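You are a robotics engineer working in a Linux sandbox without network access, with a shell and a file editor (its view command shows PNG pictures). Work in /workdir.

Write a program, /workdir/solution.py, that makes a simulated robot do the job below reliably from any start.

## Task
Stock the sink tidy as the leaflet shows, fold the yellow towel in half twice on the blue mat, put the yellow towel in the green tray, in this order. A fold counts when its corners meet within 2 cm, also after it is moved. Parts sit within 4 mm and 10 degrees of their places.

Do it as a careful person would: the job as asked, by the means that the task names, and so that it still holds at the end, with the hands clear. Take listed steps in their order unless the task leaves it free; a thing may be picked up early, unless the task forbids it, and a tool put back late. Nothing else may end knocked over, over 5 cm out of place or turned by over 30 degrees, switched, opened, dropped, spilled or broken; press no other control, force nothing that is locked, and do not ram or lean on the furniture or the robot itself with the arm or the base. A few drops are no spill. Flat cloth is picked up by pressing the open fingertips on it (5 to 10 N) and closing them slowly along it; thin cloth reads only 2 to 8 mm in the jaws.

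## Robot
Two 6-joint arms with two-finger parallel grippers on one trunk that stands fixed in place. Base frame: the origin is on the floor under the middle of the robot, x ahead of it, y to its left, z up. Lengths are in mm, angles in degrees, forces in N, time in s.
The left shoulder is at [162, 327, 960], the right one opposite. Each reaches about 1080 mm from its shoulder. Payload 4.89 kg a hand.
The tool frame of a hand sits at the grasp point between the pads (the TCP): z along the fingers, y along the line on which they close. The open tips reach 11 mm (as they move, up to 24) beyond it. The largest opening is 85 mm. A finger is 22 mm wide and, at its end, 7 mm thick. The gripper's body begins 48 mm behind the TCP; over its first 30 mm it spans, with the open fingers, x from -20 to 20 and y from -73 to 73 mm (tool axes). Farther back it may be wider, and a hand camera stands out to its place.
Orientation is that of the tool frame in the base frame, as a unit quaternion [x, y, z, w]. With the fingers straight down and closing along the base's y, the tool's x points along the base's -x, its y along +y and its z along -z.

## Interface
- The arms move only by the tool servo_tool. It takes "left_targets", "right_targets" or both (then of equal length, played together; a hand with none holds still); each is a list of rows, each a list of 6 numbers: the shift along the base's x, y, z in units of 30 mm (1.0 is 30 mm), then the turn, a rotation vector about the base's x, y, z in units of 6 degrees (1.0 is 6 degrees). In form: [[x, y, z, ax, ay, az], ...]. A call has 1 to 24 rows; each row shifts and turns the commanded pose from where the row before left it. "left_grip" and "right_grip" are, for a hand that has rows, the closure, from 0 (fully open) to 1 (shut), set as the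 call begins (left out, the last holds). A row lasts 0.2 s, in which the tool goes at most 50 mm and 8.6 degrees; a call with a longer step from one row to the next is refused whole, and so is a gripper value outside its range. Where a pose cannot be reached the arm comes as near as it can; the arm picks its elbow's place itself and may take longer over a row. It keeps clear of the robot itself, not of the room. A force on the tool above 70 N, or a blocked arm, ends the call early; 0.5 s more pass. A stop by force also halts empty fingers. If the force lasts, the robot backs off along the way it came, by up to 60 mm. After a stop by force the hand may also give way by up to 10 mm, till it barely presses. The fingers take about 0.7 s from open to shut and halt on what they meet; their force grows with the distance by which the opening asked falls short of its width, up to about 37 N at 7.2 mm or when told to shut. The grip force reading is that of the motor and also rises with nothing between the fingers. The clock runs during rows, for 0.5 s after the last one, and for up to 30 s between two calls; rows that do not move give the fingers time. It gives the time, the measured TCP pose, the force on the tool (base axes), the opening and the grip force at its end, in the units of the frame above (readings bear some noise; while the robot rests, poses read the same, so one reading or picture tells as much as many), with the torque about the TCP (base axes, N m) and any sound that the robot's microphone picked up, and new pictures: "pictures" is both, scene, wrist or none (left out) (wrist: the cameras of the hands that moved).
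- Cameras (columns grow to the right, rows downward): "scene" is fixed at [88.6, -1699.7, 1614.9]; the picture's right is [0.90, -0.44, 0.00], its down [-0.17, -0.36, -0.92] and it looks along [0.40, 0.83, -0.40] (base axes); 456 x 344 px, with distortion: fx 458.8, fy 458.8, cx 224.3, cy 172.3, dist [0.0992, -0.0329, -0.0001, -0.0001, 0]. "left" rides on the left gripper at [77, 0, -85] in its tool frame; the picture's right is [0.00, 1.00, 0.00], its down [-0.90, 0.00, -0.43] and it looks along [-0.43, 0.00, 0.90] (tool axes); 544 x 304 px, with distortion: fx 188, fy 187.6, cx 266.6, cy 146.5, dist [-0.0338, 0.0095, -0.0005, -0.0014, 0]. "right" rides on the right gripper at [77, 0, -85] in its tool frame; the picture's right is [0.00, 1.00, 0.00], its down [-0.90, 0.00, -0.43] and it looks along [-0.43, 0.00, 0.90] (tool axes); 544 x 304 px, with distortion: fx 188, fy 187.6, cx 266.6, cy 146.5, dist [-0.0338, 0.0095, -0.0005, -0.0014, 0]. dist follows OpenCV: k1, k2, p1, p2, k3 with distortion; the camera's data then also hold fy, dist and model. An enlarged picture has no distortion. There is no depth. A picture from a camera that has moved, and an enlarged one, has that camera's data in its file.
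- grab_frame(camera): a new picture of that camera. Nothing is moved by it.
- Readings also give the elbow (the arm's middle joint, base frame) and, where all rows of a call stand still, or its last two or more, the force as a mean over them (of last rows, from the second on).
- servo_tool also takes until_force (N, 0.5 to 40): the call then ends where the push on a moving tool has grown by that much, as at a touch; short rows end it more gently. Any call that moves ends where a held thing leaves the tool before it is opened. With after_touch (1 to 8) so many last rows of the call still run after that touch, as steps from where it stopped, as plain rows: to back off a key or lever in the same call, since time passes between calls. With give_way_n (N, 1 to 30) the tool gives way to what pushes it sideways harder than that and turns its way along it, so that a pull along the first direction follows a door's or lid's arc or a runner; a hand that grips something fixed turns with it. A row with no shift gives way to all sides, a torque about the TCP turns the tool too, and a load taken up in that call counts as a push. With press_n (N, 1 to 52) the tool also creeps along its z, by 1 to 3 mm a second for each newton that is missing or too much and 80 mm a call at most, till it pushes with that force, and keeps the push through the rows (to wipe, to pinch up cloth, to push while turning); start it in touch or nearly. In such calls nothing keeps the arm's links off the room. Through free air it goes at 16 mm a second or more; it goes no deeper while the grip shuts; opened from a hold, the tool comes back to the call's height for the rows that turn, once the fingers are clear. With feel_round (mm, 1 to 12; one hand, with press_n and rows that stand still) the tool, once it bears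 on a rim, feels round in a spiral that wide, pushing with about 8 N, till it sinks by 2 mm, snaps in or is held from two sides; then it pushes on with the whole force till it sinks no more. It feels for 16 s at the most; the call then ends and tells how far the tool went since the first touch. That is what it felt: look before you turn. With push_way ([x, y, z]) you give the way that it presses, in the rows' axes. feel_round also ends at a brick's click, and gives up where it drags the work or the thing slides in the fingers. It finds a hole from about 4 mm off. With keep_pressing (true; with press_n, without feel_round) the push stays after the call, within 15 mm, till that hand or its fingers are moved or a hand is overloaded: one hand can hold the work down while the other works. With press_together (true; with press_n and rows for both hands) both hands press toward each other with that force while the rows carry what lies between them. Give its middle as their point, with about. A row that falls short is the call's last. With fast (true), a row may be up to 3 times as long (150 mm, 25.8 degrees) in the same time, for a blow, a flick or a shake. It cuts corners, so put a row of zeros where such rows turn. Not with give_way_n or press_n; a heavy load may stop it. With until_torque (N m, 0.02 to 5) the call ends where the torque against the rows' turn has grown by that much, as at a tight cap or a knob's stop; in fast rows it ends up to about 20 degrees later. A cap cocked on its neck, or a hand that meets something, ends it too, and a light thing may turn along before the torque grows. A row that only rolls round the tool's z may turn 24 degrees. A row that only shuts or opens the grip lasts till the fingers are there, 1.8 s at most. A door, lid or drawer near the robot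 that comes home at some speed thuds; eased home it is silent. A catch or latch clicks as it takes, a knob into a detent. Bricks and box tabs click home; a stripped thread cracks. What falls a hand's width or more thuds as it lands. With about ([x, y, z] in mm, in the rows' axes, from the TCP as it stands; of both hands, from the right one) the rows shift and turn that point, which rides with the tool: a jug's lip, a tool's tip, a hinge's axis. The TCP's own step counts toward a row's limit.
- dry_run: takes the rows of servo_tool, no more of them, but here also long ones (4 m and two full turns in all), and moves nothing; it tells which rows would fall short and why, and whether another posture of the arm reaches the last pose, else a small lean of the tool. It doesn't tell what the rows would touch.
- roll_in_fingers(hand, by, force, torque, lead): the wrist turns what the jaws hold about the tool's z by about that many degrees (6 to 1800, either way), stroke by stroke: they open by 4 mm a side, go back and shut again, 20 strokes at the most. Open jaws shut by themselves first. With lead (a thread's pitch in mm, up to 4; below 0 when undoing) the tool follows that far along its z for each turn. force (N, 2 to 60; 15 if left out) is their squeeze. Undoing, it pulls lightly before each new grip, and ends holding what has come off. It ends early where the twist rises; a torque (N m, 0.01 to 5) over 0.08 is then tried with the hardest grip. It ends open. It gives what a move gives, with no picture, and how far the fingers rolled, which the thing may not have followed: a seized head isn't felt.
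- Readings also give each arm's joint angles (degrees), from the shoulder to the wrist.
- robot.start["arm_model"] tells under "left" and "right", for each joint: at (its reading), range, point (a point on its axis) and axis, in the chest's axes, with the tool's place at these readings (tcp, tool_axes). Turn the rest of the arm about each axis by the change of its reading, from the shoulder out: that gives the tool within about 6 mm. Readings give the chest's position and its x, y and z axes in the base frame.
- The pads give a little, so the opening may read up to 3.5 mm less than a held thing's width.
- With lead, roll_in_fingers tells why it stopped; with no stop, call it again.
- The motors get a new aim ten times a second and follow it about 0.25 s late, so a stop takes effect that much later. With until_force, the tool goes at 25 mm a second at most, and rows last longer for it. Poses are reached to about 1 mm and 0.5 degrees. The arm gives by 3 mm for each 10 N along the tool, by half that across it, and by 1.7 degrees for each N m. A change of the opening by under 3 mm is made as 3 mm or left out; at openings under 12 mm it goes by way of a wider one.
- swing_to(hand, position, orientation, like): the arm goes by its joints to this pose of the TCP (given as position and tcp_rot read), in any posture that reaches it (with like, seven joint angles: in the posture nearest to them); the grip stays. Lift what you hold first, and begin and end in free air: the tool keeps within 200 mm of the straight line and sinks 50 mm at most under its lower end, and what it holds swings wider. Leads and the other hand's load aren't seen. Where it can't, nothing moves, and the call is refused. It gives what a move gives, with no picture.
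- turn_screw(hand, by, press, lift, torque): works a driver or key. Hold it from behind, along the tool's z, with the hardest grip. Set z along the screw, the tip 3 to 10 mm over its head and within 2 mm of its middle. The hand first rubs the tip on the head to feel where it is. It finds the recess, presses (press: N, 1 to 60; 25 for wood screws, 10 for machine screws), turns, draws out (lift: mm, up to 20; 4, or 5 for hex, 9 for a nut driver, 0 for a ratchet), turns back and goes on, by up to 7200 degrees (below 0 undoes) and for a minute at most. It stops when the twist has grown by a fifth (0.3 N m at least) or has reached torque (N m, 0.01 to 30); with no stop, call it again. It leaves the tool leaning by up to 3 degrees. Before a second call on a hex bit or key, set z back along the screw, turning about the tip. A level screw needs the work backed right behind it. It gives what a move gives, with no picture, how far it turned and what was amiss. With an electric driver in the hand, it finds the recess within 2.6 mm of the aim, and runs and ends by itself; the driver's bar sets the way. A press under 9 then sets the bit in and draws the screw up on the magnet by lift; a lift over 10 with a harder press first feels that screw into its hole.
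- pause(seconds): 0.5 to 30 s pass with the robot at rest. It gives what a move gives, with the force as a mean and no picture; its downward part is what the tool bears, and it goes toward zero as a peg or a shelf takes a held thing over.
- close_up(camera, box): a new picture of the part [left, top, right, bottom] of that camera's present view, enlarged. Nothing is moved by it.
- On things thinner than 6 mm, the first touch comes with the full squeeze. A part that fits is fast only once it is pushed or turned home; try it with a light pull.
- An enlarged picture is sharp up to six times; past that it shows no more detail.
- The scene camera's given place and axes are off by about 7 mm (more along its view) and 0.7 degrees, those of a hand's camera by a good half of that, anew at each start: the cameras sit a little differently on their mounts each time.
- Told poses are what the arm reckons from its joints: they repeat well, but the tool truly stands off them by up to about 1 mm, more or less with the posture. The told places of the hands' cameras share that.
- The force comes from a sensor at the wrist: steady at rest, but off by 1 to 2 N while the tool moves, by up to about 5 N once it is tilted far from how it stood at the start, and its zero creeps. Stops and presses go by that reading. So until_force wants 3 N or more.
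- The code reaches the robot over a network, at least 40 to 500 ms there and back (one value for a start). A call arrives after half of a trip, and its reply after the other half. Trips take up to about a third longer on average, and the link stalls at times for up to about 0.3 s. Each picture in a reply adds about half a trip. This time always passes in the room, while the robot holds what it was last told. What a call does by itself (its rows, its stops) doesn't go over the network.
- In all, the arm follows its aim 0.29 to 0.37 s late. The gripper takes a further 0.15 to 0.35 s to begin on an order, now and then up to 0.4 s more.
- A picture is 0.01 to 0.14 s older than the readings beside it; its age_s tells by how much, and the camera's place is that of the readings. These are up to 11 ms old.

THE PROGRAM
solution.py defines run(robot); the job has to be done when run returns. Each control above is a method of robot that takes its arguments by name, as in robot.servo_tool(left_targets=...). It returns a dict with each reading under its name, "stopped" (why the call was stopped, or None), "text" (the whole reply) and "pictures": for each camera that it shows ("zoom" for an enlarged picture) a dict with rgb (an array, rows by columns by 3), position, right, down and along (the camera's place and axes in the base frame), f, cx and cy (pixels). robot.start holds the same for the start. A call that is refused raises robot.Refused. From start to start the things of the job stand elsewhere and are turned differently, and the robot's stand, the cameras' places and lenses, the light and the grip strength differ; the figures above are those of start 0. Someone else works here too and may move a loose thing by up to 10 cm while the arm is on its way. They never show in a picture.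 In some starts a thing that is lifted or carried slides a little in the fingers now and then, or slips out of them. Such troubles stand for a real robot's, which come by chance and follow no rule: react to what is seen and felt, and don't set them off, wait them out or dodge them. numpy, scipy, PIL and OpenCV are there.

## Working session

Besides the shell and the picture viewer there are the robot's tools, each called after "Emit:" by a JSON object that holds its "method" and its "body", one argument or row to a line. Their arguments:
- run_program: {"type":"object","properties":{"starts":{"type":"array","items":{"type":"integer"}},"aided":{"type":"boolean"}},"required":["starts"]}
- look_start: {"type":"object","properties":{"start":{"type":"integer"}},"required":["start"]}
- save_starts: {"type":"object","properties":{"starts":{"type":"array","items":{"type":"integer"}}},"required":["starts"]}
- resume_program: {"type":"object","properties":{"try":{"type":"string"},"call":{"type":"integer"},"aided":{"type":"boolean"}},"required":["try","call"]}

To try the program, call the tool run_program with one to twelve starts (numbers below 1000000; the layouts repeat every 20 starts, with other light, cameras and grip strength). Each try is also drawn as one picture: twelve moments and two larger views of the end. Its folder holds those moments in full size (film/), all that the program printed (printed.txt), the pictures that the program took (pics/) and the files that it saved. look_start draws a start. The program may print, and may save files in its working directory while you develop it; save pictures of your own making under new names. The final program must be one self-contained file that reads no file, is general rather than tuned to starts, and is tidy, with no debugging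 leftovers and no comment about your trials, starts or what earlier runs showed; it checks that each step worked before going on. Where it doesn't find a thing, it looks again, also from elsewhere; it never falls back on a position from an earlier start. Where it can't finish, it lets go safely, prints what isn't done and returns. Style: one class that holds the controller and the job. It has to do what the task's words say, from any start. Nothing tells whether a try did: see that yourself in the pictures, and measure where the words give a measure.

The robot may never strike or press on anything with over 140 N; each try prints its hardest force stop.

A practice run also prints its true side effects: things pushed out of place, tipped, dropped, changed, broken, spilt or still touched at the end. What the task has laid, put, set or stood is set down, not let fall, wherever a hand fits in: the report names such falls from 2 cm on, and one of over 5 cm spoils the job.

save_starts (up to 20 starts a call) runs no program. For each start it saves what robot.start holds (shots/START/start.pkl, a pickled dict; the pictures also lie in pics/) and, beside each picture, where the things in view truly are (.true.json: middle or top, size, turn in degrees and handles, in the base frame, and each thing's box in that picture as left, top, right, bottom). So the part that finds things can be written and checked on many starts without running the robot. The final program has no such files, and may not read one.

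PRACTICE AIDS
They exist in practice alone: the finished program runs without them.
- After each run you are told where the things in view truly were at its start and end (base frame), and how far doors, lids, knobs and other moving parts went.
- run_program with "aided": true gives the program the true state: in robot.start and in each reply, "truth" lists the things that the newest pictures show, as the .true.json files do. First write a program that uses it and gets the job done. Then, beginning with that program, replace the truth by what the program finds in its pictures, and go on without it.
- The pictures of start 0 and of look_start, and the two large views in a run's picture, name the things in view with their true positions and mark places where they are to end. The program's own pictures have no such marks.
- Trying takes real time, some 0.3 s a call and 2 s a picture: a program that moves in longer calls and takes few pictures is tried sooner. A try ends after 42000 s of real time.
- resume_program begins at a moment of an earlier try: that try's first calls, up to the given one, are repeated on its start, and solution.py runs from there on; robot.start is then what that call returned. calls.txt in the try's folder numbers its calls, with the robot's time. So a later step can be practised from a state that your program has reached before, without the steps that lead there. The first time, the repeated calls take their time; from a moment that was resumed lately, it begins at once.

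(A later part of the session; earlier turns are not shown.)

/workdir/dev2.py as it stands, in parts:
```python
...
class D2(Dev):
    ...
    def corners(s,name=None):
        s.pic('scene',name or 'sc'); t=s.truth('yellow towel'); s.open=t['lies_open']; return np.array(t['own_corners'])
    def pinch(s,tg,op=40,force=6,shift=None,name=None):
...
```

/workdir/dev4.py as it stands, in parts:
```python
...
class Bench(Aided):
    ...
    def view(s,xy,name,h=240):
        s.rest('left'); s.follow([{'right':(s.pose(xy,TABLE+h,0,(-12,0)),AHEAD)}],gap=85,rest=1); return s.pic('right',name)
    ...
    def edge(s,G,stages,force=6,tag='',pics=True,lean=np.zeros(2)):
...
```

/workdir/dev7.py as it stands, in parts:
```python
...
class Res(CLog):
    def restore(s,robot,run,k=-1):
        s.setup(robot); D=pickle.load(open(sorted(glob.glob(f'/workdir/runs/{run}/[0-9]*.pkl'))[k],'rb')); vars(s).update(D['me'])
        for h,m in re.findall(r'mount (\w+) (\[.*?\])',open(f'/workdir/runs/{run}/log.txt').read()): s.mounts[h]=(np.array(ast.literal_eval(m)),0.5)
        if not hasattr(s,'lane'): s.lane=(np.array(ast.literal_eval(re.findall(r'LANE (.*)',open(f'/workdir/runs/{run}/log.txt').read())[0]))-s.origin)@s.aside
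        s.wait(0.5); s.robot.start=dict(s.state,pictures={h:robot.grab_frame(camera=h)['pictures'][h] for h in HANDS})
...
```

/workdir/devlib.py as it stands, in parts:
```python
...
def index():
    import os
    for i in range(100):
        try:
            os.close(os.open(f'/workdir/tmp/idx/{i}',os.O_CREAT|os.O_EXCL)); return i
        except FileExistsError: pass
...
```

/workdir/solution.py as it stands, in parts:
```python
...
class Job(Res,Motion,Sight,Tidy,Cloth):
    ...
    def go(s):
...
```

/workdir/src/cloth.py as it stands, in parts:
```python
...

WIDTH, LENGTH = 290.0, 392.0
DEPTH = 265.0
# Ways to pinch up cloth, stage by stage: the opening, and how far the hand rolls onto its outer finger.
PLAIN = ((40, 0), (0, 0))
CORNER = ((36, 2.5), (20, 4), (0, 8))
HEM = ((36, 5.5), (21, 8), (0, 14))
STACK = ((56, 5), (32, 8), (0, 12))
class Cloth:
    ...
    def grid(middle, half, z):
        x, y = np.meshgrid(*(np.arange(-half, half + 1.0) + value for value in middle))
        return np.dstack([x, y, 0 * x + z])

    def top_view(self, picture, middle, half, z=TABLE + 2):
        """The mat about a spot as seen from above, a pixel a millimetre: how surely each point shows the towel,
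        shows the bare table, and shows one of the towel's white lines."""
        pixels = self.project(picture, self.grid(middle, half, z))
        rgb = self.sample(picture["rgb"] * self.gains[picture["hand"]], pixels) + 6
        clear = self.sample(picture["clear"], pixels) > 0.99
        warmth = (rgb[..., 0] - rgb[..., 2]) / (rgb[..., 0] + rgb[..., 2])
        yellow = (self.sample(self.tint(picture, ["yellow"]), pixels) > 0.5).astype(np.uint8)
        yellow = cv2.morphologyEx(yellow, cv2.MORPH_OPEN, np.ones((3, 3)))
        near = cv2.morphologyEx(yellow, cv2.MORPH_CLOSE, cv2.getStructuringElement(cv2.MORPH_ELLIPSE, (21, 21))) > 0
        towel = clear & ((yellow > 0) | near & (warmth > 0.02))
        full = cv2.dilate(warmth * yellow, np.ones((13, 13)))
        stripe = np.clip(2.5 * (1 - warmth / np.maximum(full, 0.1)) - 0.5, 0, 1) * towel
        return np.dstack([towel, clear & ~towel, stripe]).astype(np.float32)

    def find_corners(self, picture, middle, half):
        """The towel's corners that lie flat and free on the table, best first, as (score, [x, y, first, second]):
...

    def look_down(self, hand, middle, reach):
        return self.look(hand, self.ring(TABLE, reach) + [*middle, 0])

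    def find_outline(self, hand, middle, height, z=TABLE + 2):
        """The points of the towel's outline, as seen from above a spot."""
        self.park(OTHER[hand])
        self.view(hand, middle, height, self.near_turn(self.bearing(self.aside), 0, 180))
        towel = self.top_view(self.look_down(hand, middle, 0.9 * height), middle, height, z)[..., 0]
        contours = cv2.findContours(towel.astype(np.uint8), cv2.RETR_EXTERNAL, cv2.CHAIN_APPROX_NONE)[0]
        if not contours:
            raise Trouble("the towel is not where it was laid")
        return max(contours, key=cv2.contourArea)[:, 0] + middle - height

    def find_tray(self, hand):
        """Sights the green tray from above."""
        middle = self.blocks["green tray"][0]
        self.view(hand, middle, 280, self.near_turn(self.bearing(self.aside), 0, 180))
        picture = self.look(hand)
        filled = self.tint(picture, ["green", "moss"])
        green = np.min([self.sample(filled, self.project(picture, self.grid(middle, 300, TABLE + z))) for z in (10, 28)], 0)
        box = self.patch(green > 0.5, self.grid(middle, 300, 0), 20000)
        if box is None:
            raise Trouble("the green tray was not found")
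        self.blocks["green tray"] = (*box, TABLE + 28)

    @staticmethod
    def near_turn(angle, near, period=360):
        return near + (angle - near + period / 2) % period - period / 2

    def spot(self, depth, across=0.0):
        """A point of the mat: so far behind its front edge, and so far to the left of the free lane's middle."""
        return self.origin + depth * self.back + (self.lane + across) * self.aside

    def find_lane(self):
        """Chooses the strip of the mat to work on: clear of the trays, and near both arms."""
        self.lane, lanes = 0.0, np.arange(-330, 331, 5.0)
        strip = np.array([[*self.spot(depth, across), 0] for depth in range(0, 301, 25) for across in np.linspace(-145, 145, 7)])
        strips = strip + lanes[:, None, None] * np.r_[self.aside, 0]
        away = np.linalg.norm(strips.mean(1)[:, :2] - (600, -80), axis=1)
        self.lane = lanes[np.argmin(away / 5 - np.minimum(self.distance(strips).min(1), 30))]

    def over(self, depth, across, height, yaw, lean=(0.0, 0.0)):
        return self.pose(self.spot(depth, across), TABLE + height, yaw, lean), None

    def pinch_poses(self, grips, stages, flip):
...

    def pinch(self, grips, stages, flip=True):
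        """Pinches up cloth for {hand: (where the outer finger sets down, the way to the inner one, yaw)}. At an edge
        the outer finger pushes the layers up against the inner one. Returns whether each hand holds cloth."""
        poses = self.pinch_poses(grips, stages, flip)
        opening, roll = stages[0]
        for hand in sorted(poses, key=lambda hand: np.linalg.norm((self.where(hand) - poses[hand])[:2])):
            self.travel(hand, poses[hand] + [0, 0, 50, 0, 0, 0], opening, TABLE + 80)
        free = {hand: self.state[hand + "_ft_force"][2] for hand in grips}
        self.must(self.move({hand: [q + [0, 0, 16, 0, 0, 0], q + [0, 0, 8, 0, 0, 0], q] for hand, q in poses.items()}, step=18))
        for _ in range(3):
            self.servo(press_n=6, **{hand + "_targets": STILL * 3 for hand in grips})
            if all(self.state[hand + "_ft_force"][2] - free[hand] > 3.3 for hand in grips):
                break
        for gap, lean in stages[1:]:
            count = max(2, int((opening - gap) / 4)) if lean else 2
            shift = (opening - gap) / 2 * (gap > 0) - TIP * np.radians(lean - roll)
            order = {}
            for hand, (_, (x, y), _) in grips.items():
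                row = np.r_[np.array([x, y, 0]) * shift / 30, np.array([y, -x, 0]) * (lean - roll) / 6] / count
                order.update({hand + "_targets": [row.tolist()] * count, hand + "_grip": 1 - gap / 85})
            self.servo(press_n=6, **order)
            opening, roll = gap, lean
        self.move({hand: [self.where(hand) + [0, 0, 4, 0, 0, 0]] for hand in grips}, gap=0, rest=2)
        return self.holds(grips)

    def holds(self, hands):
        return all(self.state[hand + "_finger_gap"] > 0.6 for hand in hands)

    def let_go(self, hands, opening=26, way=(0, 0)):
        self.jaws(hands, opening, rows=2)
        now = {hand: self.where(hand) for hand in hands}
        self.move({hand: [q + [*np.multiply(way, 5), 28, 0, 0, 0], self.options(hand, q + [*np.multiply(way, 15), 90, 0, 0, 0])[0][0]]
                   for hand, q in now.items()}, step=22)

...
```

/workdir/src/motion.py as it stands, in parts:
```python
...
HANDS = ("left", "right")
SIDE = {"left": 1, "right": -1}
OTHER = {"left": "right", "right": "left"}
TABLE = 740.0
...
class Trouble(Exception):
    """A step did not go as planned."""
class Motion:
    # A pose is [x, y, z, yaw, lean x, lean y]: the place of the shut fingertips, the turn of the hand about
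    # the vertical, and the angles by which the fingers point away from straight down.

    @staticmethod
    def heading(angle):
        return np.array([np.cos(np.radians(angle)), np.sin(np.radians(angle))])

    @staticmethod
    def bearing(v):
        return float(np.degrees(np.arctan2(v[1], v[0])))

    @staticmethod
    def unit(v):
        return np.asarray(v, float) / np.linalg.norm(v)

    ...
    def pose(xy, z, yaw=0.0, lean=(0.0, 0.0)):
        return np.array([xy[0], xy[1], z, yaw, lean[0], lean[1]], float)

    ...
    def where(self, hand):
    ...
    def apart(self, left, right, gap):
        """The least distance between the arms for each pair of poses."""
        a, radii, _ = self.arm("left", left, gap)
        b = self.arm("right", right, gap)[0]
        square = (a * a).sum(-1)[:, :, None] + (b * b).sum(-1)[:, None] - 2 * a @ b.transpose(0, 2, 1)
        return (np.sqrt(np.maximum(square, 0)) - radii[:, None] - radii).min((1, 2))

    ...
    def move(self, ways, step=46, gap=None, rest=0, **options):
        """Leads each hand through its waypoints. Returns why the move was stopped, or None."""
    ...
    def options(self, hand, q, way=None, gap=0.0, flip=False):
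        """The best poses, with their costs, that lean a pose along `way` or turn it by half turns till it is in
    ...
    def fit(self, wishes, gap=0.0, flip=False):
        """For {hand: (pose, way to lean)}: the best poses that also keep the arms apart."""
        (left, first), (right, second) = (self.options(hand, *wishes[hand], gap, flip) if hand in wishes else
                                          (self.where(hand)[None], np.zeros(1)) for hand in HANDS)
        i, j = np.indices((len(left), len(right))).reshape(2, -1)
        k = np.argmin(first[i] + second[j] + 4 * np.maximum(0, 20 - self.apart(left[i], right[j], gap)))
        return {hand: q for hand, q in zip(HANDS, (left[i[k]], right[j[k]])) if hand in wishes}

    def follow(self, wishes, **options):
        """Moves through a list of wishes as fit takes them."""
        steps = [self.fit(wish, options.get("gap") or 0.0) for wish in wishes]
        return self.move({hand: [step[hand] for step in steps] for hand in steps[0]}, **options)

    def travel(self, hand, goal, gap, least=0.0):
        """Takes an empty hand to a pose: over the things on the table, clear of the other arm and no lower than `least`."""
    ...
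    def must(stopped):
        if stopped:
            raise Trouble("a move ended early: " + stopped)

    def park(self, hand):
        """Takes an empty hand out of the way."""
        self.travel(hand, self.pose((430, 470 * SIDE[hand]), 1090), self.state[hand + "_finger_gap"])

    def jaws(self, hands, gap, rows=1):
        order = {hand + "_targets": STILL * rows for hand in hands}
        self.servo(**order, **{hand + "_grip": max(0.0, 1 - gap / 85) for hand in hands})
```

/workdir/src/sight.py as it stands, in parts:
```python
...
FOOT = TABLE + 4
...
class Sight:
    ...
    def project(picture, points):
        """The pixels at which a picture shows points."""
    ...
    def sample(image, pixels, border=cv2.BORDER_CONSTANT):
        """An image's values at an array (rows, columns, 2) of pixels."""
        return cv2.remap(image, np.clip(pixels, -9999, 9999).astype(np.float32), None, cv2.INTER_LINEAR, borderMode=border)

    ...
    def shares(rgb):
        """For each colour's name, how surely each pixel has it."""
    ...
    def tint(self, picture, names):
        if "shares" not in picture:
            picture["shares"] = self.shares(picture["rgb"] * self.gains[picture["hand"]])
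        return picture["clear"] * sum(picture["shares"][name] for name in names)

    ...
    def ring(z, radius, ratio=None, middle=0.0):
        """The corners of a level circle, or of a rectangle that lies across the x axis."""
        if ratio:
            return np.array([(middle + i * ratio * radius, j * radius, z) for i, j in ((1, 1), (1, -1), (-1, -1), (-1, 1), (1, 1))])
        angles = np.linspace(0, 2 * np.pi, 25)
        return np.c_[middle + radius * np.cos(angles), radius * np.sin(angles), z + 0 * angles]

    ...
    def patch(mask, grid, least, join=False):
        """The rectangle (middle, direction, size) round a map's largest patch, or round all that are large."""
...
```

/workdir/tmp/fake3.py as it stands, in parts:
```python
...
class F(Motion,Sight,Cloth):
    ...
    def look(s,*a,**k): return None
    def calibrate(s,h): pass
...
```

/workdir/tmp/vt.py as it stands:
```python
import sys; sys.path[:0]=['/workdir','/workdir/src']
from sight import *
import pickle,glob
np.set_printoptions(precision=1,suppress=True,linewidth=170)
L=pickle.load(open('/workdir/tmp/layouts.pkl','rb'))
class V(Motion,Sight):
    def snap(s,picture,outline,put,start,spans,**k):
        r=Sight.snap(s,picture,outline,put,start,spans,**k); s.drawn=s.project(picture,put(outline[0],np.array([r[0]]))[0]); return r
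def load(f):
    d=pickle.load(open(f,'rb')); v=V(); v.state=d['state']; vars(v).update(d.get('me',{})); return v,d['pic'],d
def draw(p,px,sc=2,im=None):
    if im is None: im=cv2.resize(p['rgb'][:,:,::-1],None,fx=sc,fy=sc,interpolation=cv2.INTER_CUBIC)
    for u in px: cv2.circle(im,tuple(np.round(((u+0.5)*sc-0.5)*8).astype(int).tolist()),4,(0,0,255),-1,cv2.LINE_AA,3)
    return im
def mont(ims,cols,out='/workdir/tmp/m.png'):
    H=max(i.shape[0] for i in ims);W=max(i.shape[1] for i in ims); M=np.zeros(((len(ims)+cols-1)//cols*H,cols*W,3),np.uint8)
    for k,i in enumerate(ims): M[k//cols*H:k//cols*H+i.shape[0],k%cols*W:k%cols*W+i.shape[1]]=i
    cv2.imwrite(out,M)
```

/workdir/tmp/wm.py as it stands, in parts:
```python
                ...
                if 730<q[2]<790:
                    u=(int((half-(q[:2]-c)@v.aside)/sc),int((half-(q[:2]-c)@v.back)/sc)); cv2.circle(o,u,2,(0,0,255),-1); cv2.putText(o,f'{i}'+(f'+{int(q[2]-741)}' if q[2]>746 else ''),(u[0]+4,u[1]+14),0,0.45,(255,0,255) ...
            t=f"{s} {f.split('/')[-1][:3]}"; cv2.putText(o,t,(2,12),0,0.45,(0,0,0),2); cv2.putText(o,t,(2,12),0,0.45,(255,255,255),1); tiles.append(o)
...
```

```bash
cd /workdir/tmp; cat > m1.py <<'E'
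from vt import *
import re
tiles=[]
for s in sys.argv[2].split(','):
    d=f'/workdir/runs/{sys.argv[1]}_start{s}'; L=open(d+'/log.txt').read().split('\n'); names=[L[i-1].split()[1] for i,l in enumerate(L) if l.startswith('CORN take_second')]
    lane=np.array(eval([l for l in L if l.startswith('LANE')][0][5:]))
    for n in names[:int(sys.argv[3])]:
        v,p,D=load(f'{d}/{n}.pkl'); C=np.array([t for t in D['truth'] if t['name']=='yellow towel'][0]['own_corners'])
        half,sc=140,1.15; N=int(2*half/sc); c=lane-50*v.back
        i,j=np.mgrid[:N,:N]; X=c+(half-i*sc)[...,None]*v.back+(half-j*sc)[...,None]*v.aside
        o=v.sample(p['rgb'],v.project(p,np.dstack([X,742+0*i])))[:,:,::-1].copy()
        for i,q in enumerate(C):
            if 730<q[2]<790:
                u=(int((half-(q[:2]-c)@v.aside)/sc),int((half-(q[:2]-c)@v.back)/sc)); cv2.circle(o,u,2,(0,0,255),-1); cv2.putText(o,f'{i}'+(f'+{int(q[2]-741)}' if q[2]>746 else ''),(u[0]+4,u[1]+14),0,0.45,(255,0,255),1)
        t=f"{s} {n[:3]}"; cv2.putText(o,t,(2,12),0,0.45,(0,0,0),2); cv2.putText(o,t,(2,12),0,0.45,(255,255,255),1); tiles.append(o)
mont(tiles,7)
E
python3 m1.py 030 163,178,167,165,161,160 5
```

```text
(no output)
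```

View /workdir/tmp/m.png

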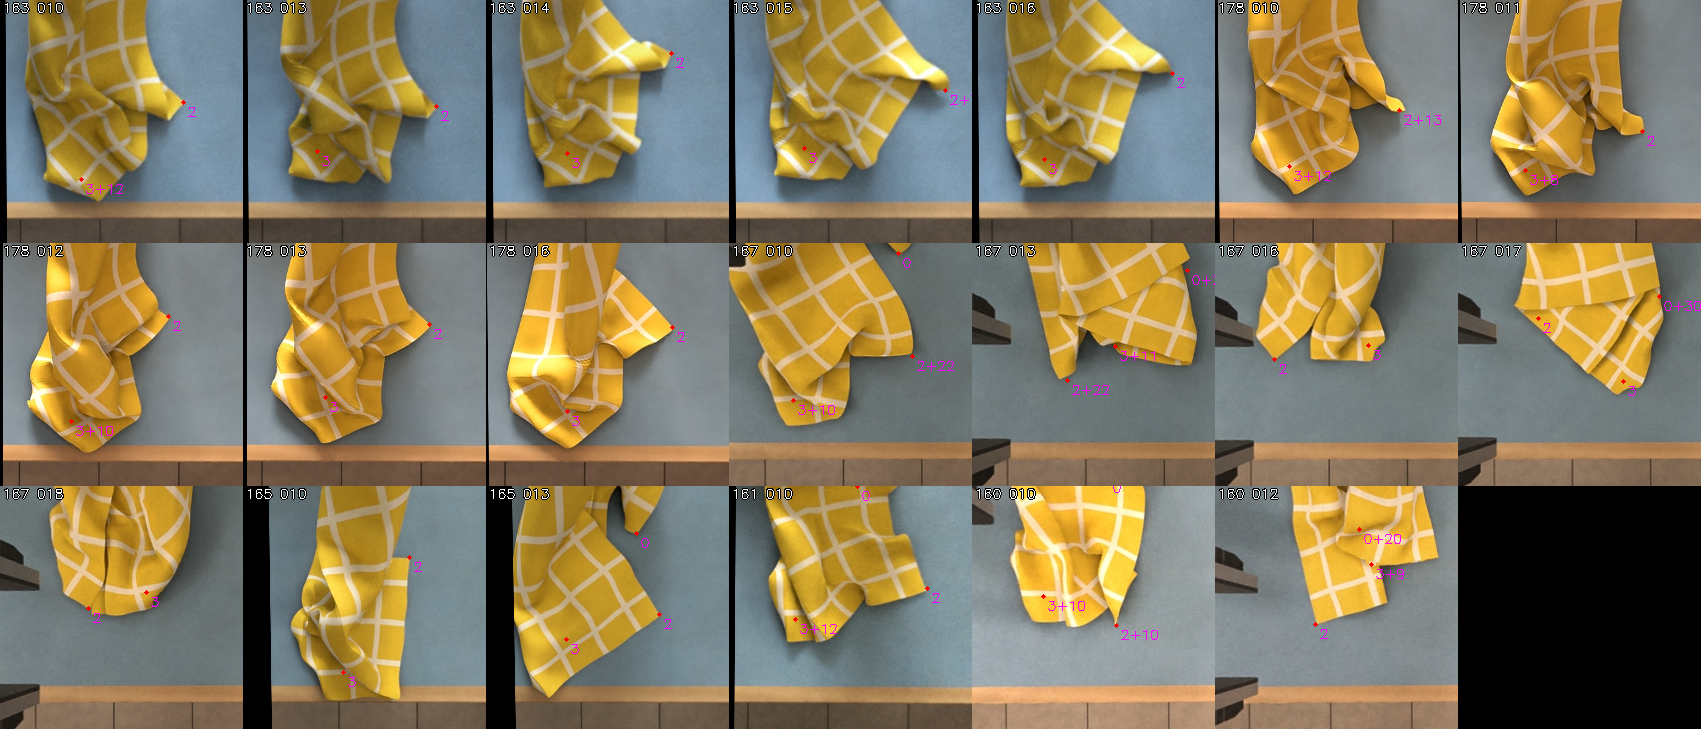

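```bash
cd /workdir/tmp; cat > m2.py <<'E'
from vt import *
for f in ['160/015','161/014','171/021','174/016','174/018','167/024','178/021']:
    s,k=f.split('/'); g=sorted(glob.glob(f'/workdir/runs/030_start{s}/*look_down?.pkl')); f=g[-1] if s in('160','171','178') else g[-2] if k!='018' else g[-1]
    v,p,D=load(f); a=p['rgb'].reshape(-1,3).astype(np.float32)[::7]
    _,l,c=cv2.kmeans(a,7,None,(3,20,1),2,cv2.KMEANS_PP_CENTERS); n=np.bincount(l.ravel())
    sh=v.shares((c[None].repeat(9,0).repeat(9,1)*v.gains[p['hand']]).astype(np.float32))
    print(s,np.round(v.gains[p['hand']],2),[(c[i].astype(int).tolist(),max(sh,key=lambda k:sh[k][4,9*i+4])[:3]) for i in np.argsort(-c[:,0])[:5]])
E
python3 m2.py; cat vt.py | head -30
```

```text
160 [1. 1. 1.] [([253, 251, 224], 'whi'), ([253, 243, 103], 'yel'), ([189, 164, 133], 'whi'), ([159, 180, 191], 'mat'), ([142, 123, 105], 'whi')]
161 [1. 1. 1.] [([252, 237, 86], 'yel'), ([248, 245, 205], 'whi'), ([227, 178, 52], 'yel'), ([163, 175, 171], 'mat'), ([109, 118, 115], 'mat')]
171 [1. 1. 1.] [([231, 222, 125], 'woo'), ([226, 231, 210], 'whi'), ([198, 160, 55], 'yel'), ([138, 153, 159], 'mat'), ([79, 89, 87], 'mat')]
174 [1. 1. 1.] [([243, 238, 203], 'whi'), ([242, 225, 121], 'woo'), ([221, 181, 66], 'yel'), ([144, 160, 169], 'mat'), ([106, 106, 101], 'whi')]
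174 [1. 1. 1.] [([252, 252, 219], 'whi'), ([250, 233, 128], 'woo'), ([172, 192, 202], 'mat'), ([142, 158, 166], 'mat'), ([123, 117, 102], 'whi')]
167 [1. 1. 1.] [([189, 172, 136], 'whi'), ([185, 149, 41], 'yel'), ([139, 115, 83], 'whi'), ([96, 87, 72], 'whi'), ([91, 107, 111], 'mat')]
178 [0.9 1.  1.1] [([250, 220, 173], 'whi'), ([240, 184, 56], 'yel'), ([217, 175, 116], 'whi'), ([198, 145, 44], 'yel'), ([121, 125, 126], 'mat')]
import sys; sys.path[:0]=['/workdir','/workdir/src']
from sight import *
import pickle,glob
np.set_printoptions(precision=1,suppress=True,linewidth=170)
L=pickle.load(open('/workdir/tmp/layouts.pkl','rb'))
class V(Motion,Sight):
    def snap(s,picture,outline,put,start,spans,**k):
        r=Sight.snap(s,picture,outline,put,start,spans,**k); s.drawn=s.project(picture,put(outline[0],np.array([r[0]]))[0]); return r
def load(f):
    d=pickle.load(open(f,'rb')); v=V(); v.state=d['state']; vars(v).update(d.get('me',{})); return v,d['pic'],d
def draw(p,px,sc=2,im=None):
    if im is None: im=cv2.resize(p['rgb'][:,:,::-1],None,fx=sc,fy=sc,interpolation=cv2.INTER_CUBIC)
    for u in px: cv2.circle(im,tuple(np.round(((u+0.5)*sc-0.5)*8).astype(int).tolist()),4,(0,0,255),-1,cv2.LINE_AA,3)
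    return im
def mont(ims,cols,out='/workdir/tmp/m.png'):
    H=max(i.shape[0] for i in ims);W=max(i.shape[1] for i in ims); M=np.zeros(((len(ims)+cols-1)//cols*H,cols*W,3),np.uint8)
    for k,i in enumerate(ims): M[k//cols*H:k//cols*H+i.shape[0],k%cols*W:k%cols*W+i.shape[1]]=i
    cv2.imwrite(out,M)
```

```bash
cd /workdir; cp src/cloth.py tmp/cloth_L.py; python3 - <<'E'
t=open('src/cloth.py').read()
head=t[:t.index('    def look_down')]
head=head.replace('''WIDTH, LENGTH = 290.0, 392.0
DEPTH = 265.0
''','''WIDTH, LENGTH = 290.0, 392.0
GATHERED = 24.0
DEPTH = 250.0
''').replace("PLAIN = ((40, 0), (0, 0))\n","")
a=head.index('        pixels = self.project(picture, self.grid('); b=head.index('        full = cv2.dilate')
head=head[:a]+'''        grid = self.grid(middle, half, z)
        pixels = self.project(picture, grid)
        rgb = self.sample(picture["rgb"].astype(np.float32), pixels)
        red, green, blue = cv2.split(rgb * self.gains[picture["hand"]] + 6)
        clear = self.sample(picture["clear"], pixels) > 0.99
        warmth = (red - blue) / (red + blue)
        yellow = (green > 1.42 * blue) & (red - green < 0.72 * (green - blue)) & (red > 0.9 * green)
        yellow &= (grid[..., :2] - self.origin) @ self.back > 2
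        yellow = cv2.morphologyEx(yellow.astype(np.uint8), cv2.MORPH_OPEN, np.ones((3, 3)))
        near = cv2.morphologyEx(yellow, cv2.MORPH_CLOSE, cv2.getStructuringElement(cv2.MORPH_ELLIPSE, (21, 21))) > 0
        towel = clear & ((yellow > 0) | near & ((warmth > 0.02) | (rgb.min(-1) > 235)))
'''+head[b:]
body='''    def look_down(self, hand, middle, reach):
        return self.look(hand, self.ring(TABLE, reach) + [*middle, 0])

    def find_outline(self, hand, middle, reach, z=TABLE + 2):
        """The points of the towel's outline about a spot, as a hand's camera shows it."""
        towel = self.top_view(self.look_down(hand, middle, reach), middle, reach, z)[..., 0]
        contours = cv2.findContours(towel.astype(np.uint8), cv2.RETR_EXTERNAL, cv2.CHAIN_APPROX_NONE)[0]
        if not contours:
            raise Trouble("the towel is not where it was")
        return max(contours, key=cv2.contourArea)[:, 0] + middle - reach

    def find_tip(self, hand, near, way, reach=40):
        """The point of the towel, within reach of a spot, that sticks out farthest along `way`, and the bearing
        from there into the cloth. None if there is no tip."""
        rim = self.find_outline(hand, near, reach + 35)
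        k = np.argmax(np.where(np.linalg.norm(rim - near, axis=1) < reach, rim @ way, -np.inf))
        first, second = (rim[(k + step) % len(rim)] - rim[k] for step in (-22, 22))
        if np.linalg.norm(rim[k] - near) > reach - 2 or first @ second > -0.01 and len(rim) < 90:
            return None
        return rim[k], self.bearing(self.unit(first) + self.unit(second)), np.degrees(np.arccos(self.unit(first) @ self.unit(second)))

    def look_over(self, hand, middle, height):
        self.park(OTHER[hand])
        self.view(hand, middle, height, self.near_turn(self.bearing(self.aside), 0, 180))

    def find_tray(self, hand):
        """Sights the green tray from above."""
        middle = self.blocks["green tray"][0]
        self.look_over(hand, middle, 280)
        picture = self.look(hand)
        filled = self.tint(picture, ["green", "moss"])
        green = np.min([self.sample(filled, self.project(picture, self.grid(middle, 300, TABLE + z))) for z in (10, 28)], 0)
        box = self.patch(green > 0.5, self.grid(middle, 300, 0), 20000)
        if box is None:
            raise Trouble("the green tray was not found")
        self.blocks["green tray"] = (*box, TABLE + 28)

'''
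mid=t[t.index('    @staticmethod\n    def near_turn'):t.index('    def let_go')]
tail='''    def let_go(self, hands, opening=32, way=(0, 0)):
        self.jaws(hands, opening, rows=2)
        now = {hand: self.where(hand) for hand in hands}
        self.move({hand: [q + [*np.multiply(way, 5), 28, 0, 0, 0], self.options(hand, q + [*np.multiply(way, 15), 90, 0, 0, 0])[0][0]]
                   for hand, q in now.items()}, step=22)

    def hover(self, grips, stages, flip=False):
        """Brings the hands above their grips, to look from close by. Returns their yaws."""
        opening = stages[0][0]
        poses = self.fit({hand: (q + [0, 0, 80, 0, 0, 0], None) for hand, q in self.pinch_poses(grips, stages, flip).items()}, opening)
        for hand in sorted(poses, key=lambda hand: np.linalg.norm((self.where(hand) - poses[hand])[:2])):
            self.travel(hand, poses[hand], opening)
        return {hand: q[3] for hand, q in poses.items()}

    def glide(self, poses, way, path, **options):
        """Moves the hands together through places (ahead along `way`, up) counted from these poses."""
        self.must(self.follow([{hand: (q + [*way * ahead, up, 0, 0, 0], None) for hand, q in poses.items()} for ahead, up in path], **options))
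        if not self.holds(poses):
            raise Trouble("the towel slipped out of the fingers")

    def azimuth(self, hand, point):
        """The yaw at which the wrist is in the middle of its range."""
        return self.bearing(point[:2] - [60, 420 * SIDE[hand]]) + 8 * SIDE[hand]

    def take_first(self, hand, final):
        """Pinches the best corner of the lying towel, so that the edge in the jaws' line points to the mat's front
        once the hand's yaw is `final`."""
        def grip(corner):
            inward = self.heading((corner[2] + corner[3]) / 2 + 45)
            yaw = self.near_turn(final + corner[3] - self.bearing(-self.back), self.azimuth(hand, corner))
            return {hand: (corner[:2] + 12 * self.heading(corner[2]) - 4 * inward, inward, yaw)}

        middle = self.spot(200)
        self.look_over(hand, middle, 300)
        self.calibrate(hand)
        for score, corner in self.find_corners(self.look_down(hand, middle, 280), middle, 290)[:3]:
            if abs(grip(corner)[hand][2] - self.azimuth(hand, corner)) > 165:
                continue
            self.hover(grip(corner), CORNER)
            for again, place in self.find_corners(self.look_down(hand, corner[:2], 75), corner[:2], 90):
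                if again > score - 0.6 and np.linalg.norm(place[:2] - corner[:2]) < 30 and abs(self.near_turn(place[2] - corner[2], 0)) < 35:
                    if self.pinch(grip(place), CORNER):
                        return
                    self.let_go([hand], 36)
                    break
        raise Trouble("no corner of the towel could be taken")

    def take_tip(self, hand):
        """Pinches the tip that sticks out to the right of the trailing towel. Returns the yaw that turns its long
        edge towards the back, or None."""
        def grip(point, inward, _):
            turn = self.near_turn(self.bearing(self.back) + 35 - inward, 0)
            yaw = self.near_turn(inward + 90, self.azimuth(hand, point) - turn / 2, 180)
            return {hand: (point - 3 * self.heading(inward), self.heading(inward), yaw)}, yaw + turn

        tip = self.find_tip(hand, self.spot(115, -75), -self.aside, 75)
        if tip is None or tip[2] > 112:
            return None
        self.hover(grip(*tip)[0], CORNER)
        tip = self.find_tip(hand, tip[0], -self.heading(tip[1]), 25)
        if tip is not None and self.pinch(grip(*tip)[0], CORNER):
            return grip(*tip)[1]
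        self.let_go([hand], 36)

    def take_second(self, far, near, final):
        """Trails the towel from its held corner, turned differently each time, till the other corner of the long
        edge lies free. Takes that, and pulls the edge taut. Returns the span and the yaw of the second hand."""
        watch = self.near_turn(self.bearing(self.aside), 0, 180)
        aside = self.over(-90, 220, 260, watch)
        away = -20 * SIDE[far] * np.array([0.0, 1.0]) * abs(self.back[0])
        self.follow([{far: (self.where(far) + [0, 0, 80, 0, 0, 0], None)}])
        for turn in (130, 155, 105, 170, 130, 90):
            yaw = final - turn
            self.follow([{far: self.over(170, 0, 380, (yaw + self.where(far)[3]) / 2), near: aside},
                         {far: self.over(55, 0, 495, yaw), near: aside}], rest=4)
            if not self.holds([far]):
                raise Trouble("the towel slipped out of the fingers")
            self.follow([{far: self.over(depth, 0, height, yaw), near: aside} for depth, height in ((55, 440), (90, 395), (165, 320))]
                        + [{far: self.over(275, 0, 230, yaw, away), near: self.over(60, -20, 200, watch)}], step=34, rest=1)
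            second = self.take_tip(near)
            if second is not None:
                span = self.stretch({far: final, near: second}, far)
                if 300 < span < 382:
                    return span, second
                self.jaws([near], 36, rows=2)
        raise Trouble("the second corner of the towel was not found")

    def stretch(self, yaws, far):
        """Lifts the edge between the hands and parts them till it is taut. Returns how far apart they are."""
        near = OTHER[far]
        self.follow([{far: (self.where(far), None), near: (self.where(near) + [0, 0, 50, 0, 0, 0], None)},
                     {far: (self.where(far), None), near: self.over(DEPTH - 250, 0, 200, yaws[near])},
                     {far: self.over(DEPTH, 0, 330, yaws[far]), near: self.over(DEPTH - 300, 0, 330, yaws[near])}], step=36, rest=2)
        self.move({near: [self.where(near) - [*self.back * 92, 0, 0, 0, 0]]}, step=4.4, until_force=4)
        return np.linalg.norm((self.where(far) - self.where(near))[:2]) * self.holds(HANDS)

    def lay(self, ends, way, length):
        """Lays down cloth that hangs so far from the hands: they move along `way` to their poses `ends`, so that it
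        trails flat behind them."""
        start = -length - 16
        self.glide(ends, way, [(start, length + 55)], step=30, rest=2)
        self.glide(ends, way, [(start, length + 25), (start + 3, length + 8), (start + 0.2 * length, 0.93 * length + 2),
                               (start + 0.62 * length, 0.58 * length + 3), (-11, 26), (0, 12)], step=12 + length / 14)

    def spread_out(self):
        """Lays the towel flat with its long edges towards the back; its near end hangs over the table's edge."""
        far = "left" if self.back[1] > 0.5 else "right"
        near = OTHER[far]
        final = self.near_turn(self.bearing(self.aside), 85 - 20 * SIDE[far], 180)
        self.take_first(far, final)
        span, second = self.take_second(far, near, final)
        self.lay({far: self.over(DEPTH, 12 - WIDTH / 2, 0, final)[0], near: self.over(DEPTH - span + 8, 12 - WIDTH / 2, 0, second)[0]},
                 -self.aside, WIDTH - 10)
        self.let_go(HANDS, way=self.back)

    @staticmethod
    def left_of(way):
        return np.array([-way[1], way[0]])

    def sight_ends(self, ends, way):
        """Has each hand's camera find its end {hand: point} of an edge that faces `way`."""
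        middle = sum(ends.values()) / 2
        tips = {hand: self.find_tip(hand, point, way + self.unit(point - middle)) for hand, point in ends.items()}
        if None in tips.values():
            raise Trouble("a corner of the towel is not where it should be")
        return {hand: tip[0] for hand, tip in tips.items()}

    def facing(self, ends, way):
        """The middle of an edge, its length, and the way that it faces."""
        across = self.left_of(self.unit(ends["left"] - ends["right"]))
        return sum(ends.values()) / 2, np.linalg.norm(ends["left"] - ends["right"]), across * np.sign(across @ way)

    def take_edge(self, way, width, stages):
        """Pinches both ends of the towel's edge that faces `way`."""
        def grips(ends, yaws):
            middle, _, out = self.facing(ends, way)
            return {hand: (point + 4 * out + 13 * self.unit(middle - point), -out, self.near_turn(self.bearing(out) + 90, yaws[hand], 180))
                    for hand, point in ends.items()}

        self.look_over("right", self.spot(160), 260)
        rim = self.find_outline("right", self.spot(160), 240)
        tips = [rim[np.argmax(rim @ (way + side * self.left_of(way)))] for side in (1, -1)]
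        ends = dict(zip(HANDS, sorted(tips, key=lambda point: point @ [1, -1])))
        if abs(self.facing(ends, way)[1] - width) > 28:
            raise Trouble("the towel does not lie flat")
        yaws = self.hover(grips(ends, dict.fromkeys(HANDS, 0)), stages, flip=True)
        if not self.pinch(grips(self.sight_ends(ends, way), yaws), stages):
            raise Trouble("the towel's edge was not gripped at both ends")

    def fold(self, way, length, end, drag):
        """Lifts the edge that the hands hold, trails the opposite one down at `end`, lays half the towel out from
        there against `way`, and brings the held edge back onto the other."""
        now = {hand: self.where(hand) for hand in HANDS}
        middle, span, out = self.facing({hand: q[:2] for hand, q in now.items()}, way)
        sides = {hand: np.sign((q[:2] - middle) @ self.left_of(out)) for hand, q in now.items()}

        def abreast(middle, way):
            along, turn = self.left_of(way), self.near_turn(self.bearing(way) - self.bearing(out), 0)
            return {hand: self.pose(middle + sides[hand] * along * (span / 2 + 1), TABLE, q[3] + turn, along * (q[4:] @ self.left_of(out)))
                    for hand, q in now.items()}

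        hang, poses = length - GATHERED, abreast(end, way)
        self.glide(abreast(middle, out), way, [(0, 60)], step=16)
        for _ in range(3):
            self.glide(poses, way, [(drag, hang + 30)], step=30, rest=3)
            self.glide(poses, way, [(drag - 4, hang + 3), (drag - 45, hang - 20), (-0.2 * length, hang - 35)]
                       + [(-ahead * length, up * length) for ahead, up in ((0.53, 0.51), (0.52, 0.46), (0.32, 0.28), (0.19, 0.15))], step=22, rest=1)
            ends = self.sight_ends({hand: q[:2] + 13 * sides[hand] * self.left_of(way) for hand, q in poses.items()}, way)
            middle, width, faces = self.facing(ends, way)
            if width > span + 26 - 16:
                break
            self.glide(poses, way, [(-0.2 * length, length / 2)], step=30)
        else:
            raise Trouble("the towel's lower half did not lie flat")
        self.glide(abreast(middle, faces), faces, [(-GATHERED - 16, 32), (-GATHERED, 12)], step=12, rest=1)
        self.let_go(HANDS, way=faces)

    def plan_carry(self):
        """The hand that carries the towel, the bearing of the folded towel's diagonal in the tray, and where the
        hand lets go."""
        middle, angle = self.blocks["green tray"][:2]
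        plans = []
        for hand, turn, skew, shift in itertools.product(HANDS, (0, 180), (0, -8, 8), (0, -12, 12)):
            diagonal = self.near_turn(angle, self.bearing(-self.back), 180) - 36.5 + turn + skew
            poses = [self.pose(middle + self.heading(diagonal) * (ahead + shift), TABLE + z, self.near_turn(diagonal - 90, 0, 180))
                     for ahead, z in ((115, 230), (-100, 45))]
            cost = sum(self.options(hand, q)[1][0] for q in poses) + turn / 12 + 2 * abs(skew) + abs(shift)
            plans.append((cost, hand, diagonal, tuple(poses[1][:2])))
        return min(plans)[1:]

    def put_in_tray(self):
        """Pinches the four corners together and lays the hanging towel into the green tray."""
        self.find_tray(self.plan_carry()[0])
        hand, diagonal, end = self.plan_carry()
        self.look_over(hand, self.spot(130), 220)
        rim = self.find_outline(hand, self.spot(130), 200)
        inward = self.unit(3 * self.aside - 4 * self.back)
        corner = rim[np.argmin(rim @ inward)]
        turn = self.near_turn(diagonal - self.bearing(inward), 0)
        yaw = self.near_turn(self.bearing(inward) - 90, self.azimuth(hand, corner) - turn / 2, 180)
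        self.hover({hand: (corner - 3 * inward, inward, yaw)}, STACK)
        tip = self.find_tip(hand, corner, -inward)
        if tip is None or not self.pinch({hand: (tip[0] - 3 * inward, inward, yaw)}, STACK):
            raise Trouble("the towel's corners were not gripped")
        self.glide({hand: self.pose(self.where(hand), TABLE, yaw)}, inward, [(10, 55), (45, 150), (110, 275)], step=26)
        self.blocks["green tray"] = (*self.blocks["green tray"][:3], FOOT)
        self.lay({hand: self.pose(end, FOOT + 4, yaw + turn)}, -self.heading(diagonal), 205)
        self.let_go([hand], way=-self.heading(diagonal))
        self.look_over(hand, self.blocks["green tray"][0], 250)
        self.find_outline(hand, self.blocks["green tray"][0], 200, FOOT + 4)

    def fold_towel(self):
        self.find_lane()
        self.spread_out()
        self.take_edge(self.back, WIDTH, CORNER)
        self.fold(self.back, LENGTH, self.spot(222), 60)
        self.take_edge(-self.aside, LENGTH / 2, HEM)
        self.fold(-self.aside, WIDTH, self.spot(125, -65), 30)
        self.put_in_tray()
'''
mid=mid.replace("def pinch(self, grips, stages, flip=True):","def pinch(self, grips, stages):").replace("poses = self.pinch_poses(grips, stages, flip)\n        opening","poses = self.pinch_poses(grips, stages, False)\n        opening")
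open('src/cloth.py','w').write(head+body+mid+tail)
m=open('src/motion.py').read()
m=m.replace("4 * np.maximum(0, 20 - self.apart(left[i], right[j], gap)))","2 * np.maximum(0, [[15], [40]] - self.apart(left[i], right[j], gap)).sum(0))")
open('src/motion.py','w').write(m)
E
cat tmp/fake3.py
```

```text
# kinematic check of the cloth pipeline
import sys; sys.path[:0]=['/workdir','/workdir/src']
from cloth import *
import pickle
LAY=pickle.load(open('/workdir/tmp/layouts.pkl','rb'))
I=lambda a: np.round(a).astype(int).tolist()
class F(Motion,Sight,Cloth):
    def __init__(s,n,var=0):
        L=s.L=LAY[n]; s.var=var; short=n in(3,6,18); t=L['white sink tidy']; c=np.array(t['centre'][:2]); side=-s.heading(t['yaw']); g=L['linen tray']
        s.C=np.array(L['yellow towel']['own_corners'])
        s.back=np.array([0,1.]) if short else np.array([1.,0]); s.aside=np.array([-s.back[1],s.back[0]]); s.origin=np.array([715,-230.]) if short else np.array([620,L['yellow towel']['centre'][1]+13])
        s.blocks={'brown tray':(c+side*50,t['yaw'],(190,330),752),'tidy':(c,t['yaw'],(64,282),812),'bottle':(c+s.heading(t['yaw']+90)*110,t['yaw'],(46,46),880),'green tray':(np.array(g['top'][:2]),g['yaw']+90,(272,207),768)}
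        for k,(d,h) in enumerate(((425,60),(450,120),(480,190),(510,270))): s.blocks[k]=(s.origin+s.back*(d+150),s.bearing(s.back),(300,1200),TABLE+h)
        s.Q={h:s.pose((430,470*SIDE[h]),1090) for h in HANDS}; s.state={h+k:v for h in HANDS for k,v in (('_finger_gap',2),('_grasp_force',30),('_ft_force',[0,0,0]))}; s.bad=[]; s.t=0; s.nc=0; s.no=0; s.all=[]
    def where(s,h): return s.Q[h].copy()
    def servo(s,**k):
        s.t+=0.8+0.2*max(len(v) for v in k.values() if isinstance(v,list))
        for h in HANDS:
            if h+'_targets' in k:
                r=np.sum(k[h+'_targets'],0); s.Q[h]=s.Q[h]+[*(r[:3]*30+TIP*np.radians(6)*np.array([-r[4],r[3],0])),0,-r[4]*6,r[3]*6]
                s.state[h+'_ft_force']=[0,0,6*('press_n' in k)]
        return {'stopped':None}
    def move(s,ways,step=46,gap=None,rest=0,until_force=None):
        if until_force: ways={h:[s.Q[h]+(w[0]-s.Q[h])*.55] for h,w in ways.items()}
        P=s.spread(ways,step); n=len(next(iter(P.values()))); g=gap if gap is not None else 30; s.t+=0.2*(n+rest)+0.6
        w=[(h[0],I([x.min() for x in s.room(h,P[h],g)])) for h in P]; ap=s.apart(*[P[h] if h in P else np.repeat(s.where(h)[None],n,0) for h in HANDS],g).min()
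        f=sys._getframe(1); who=[]
        while f.f_code.co_name!='fold_towel': who.append(f.f_code.co_name); f=f.f_back
        rec=('/'.join(who[::-1][-3:]),{h[0]:I(ways[h][-1]) for h in ways},w,round(ap)); s.all.append(rec)
        if min(min(x[1]) for x in w)<3 or ap<5: s.bad.append(rec)
        for h in ways: s.Q[h]=np.array(ways[h][-1]); s.state[h+'_ft_force']=[0,0,0]
    def look(s,*a,**k): return None
    def calibrate(s,h): pass
    def find_corners(s,p,m,half):
        s.nc+=1; b=s.bearing(s.back)
        if s.nc<3: return [(1.7,np.r_[s.C[1,:2],b+165,b+256])]
        if s.nc<5: return []
        d,a,f=[(90,-70,15),(130,-60,-90),(70,60,-20),(120,50,-100)][s.var]
        return [(1.6,np.r_[s.spot(d,a),b+f,b+f+88])]
    def top_view(s,p,m,half,z=0):
        s.no+=1; G=s.grid(m,half,0)[...,:2]-s.spot(0); n,e=G@s.back,G@s.aside
        lo,hi,w=[(-20,DEPTH+30,145),(40,236,145),(40,236,72),(-999,999,999)][s.no-1]
        return ((n>lo)&(n<hi)&(abs(e)<w))[...,None]*1.0
    def find_tray(s,hand): s.view(hand,s.blocks['green tray'][0],280,s.near_turn(s.bearing(s.aside),0,180))
if __name__=='__main__':
  for a in sys.argv[1:]:
    n,var=map(int,(a+':0').split(':')[:2]); d=F(n,var); d.fold_towel()
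    strip=np.array([[*d.spot(x,y),0] for x in range(0,301,25) for y in (-145,145)])
    if d.bad or len(sys.argv)<4: print(a,'lane',I(d.spot(140)),'free',round(d.distance(strip).min()),'t',round(d.t),d.plan_carry((1,-1),HANDS)[:3])
    for b in d.bad: print('    ',*b)
```

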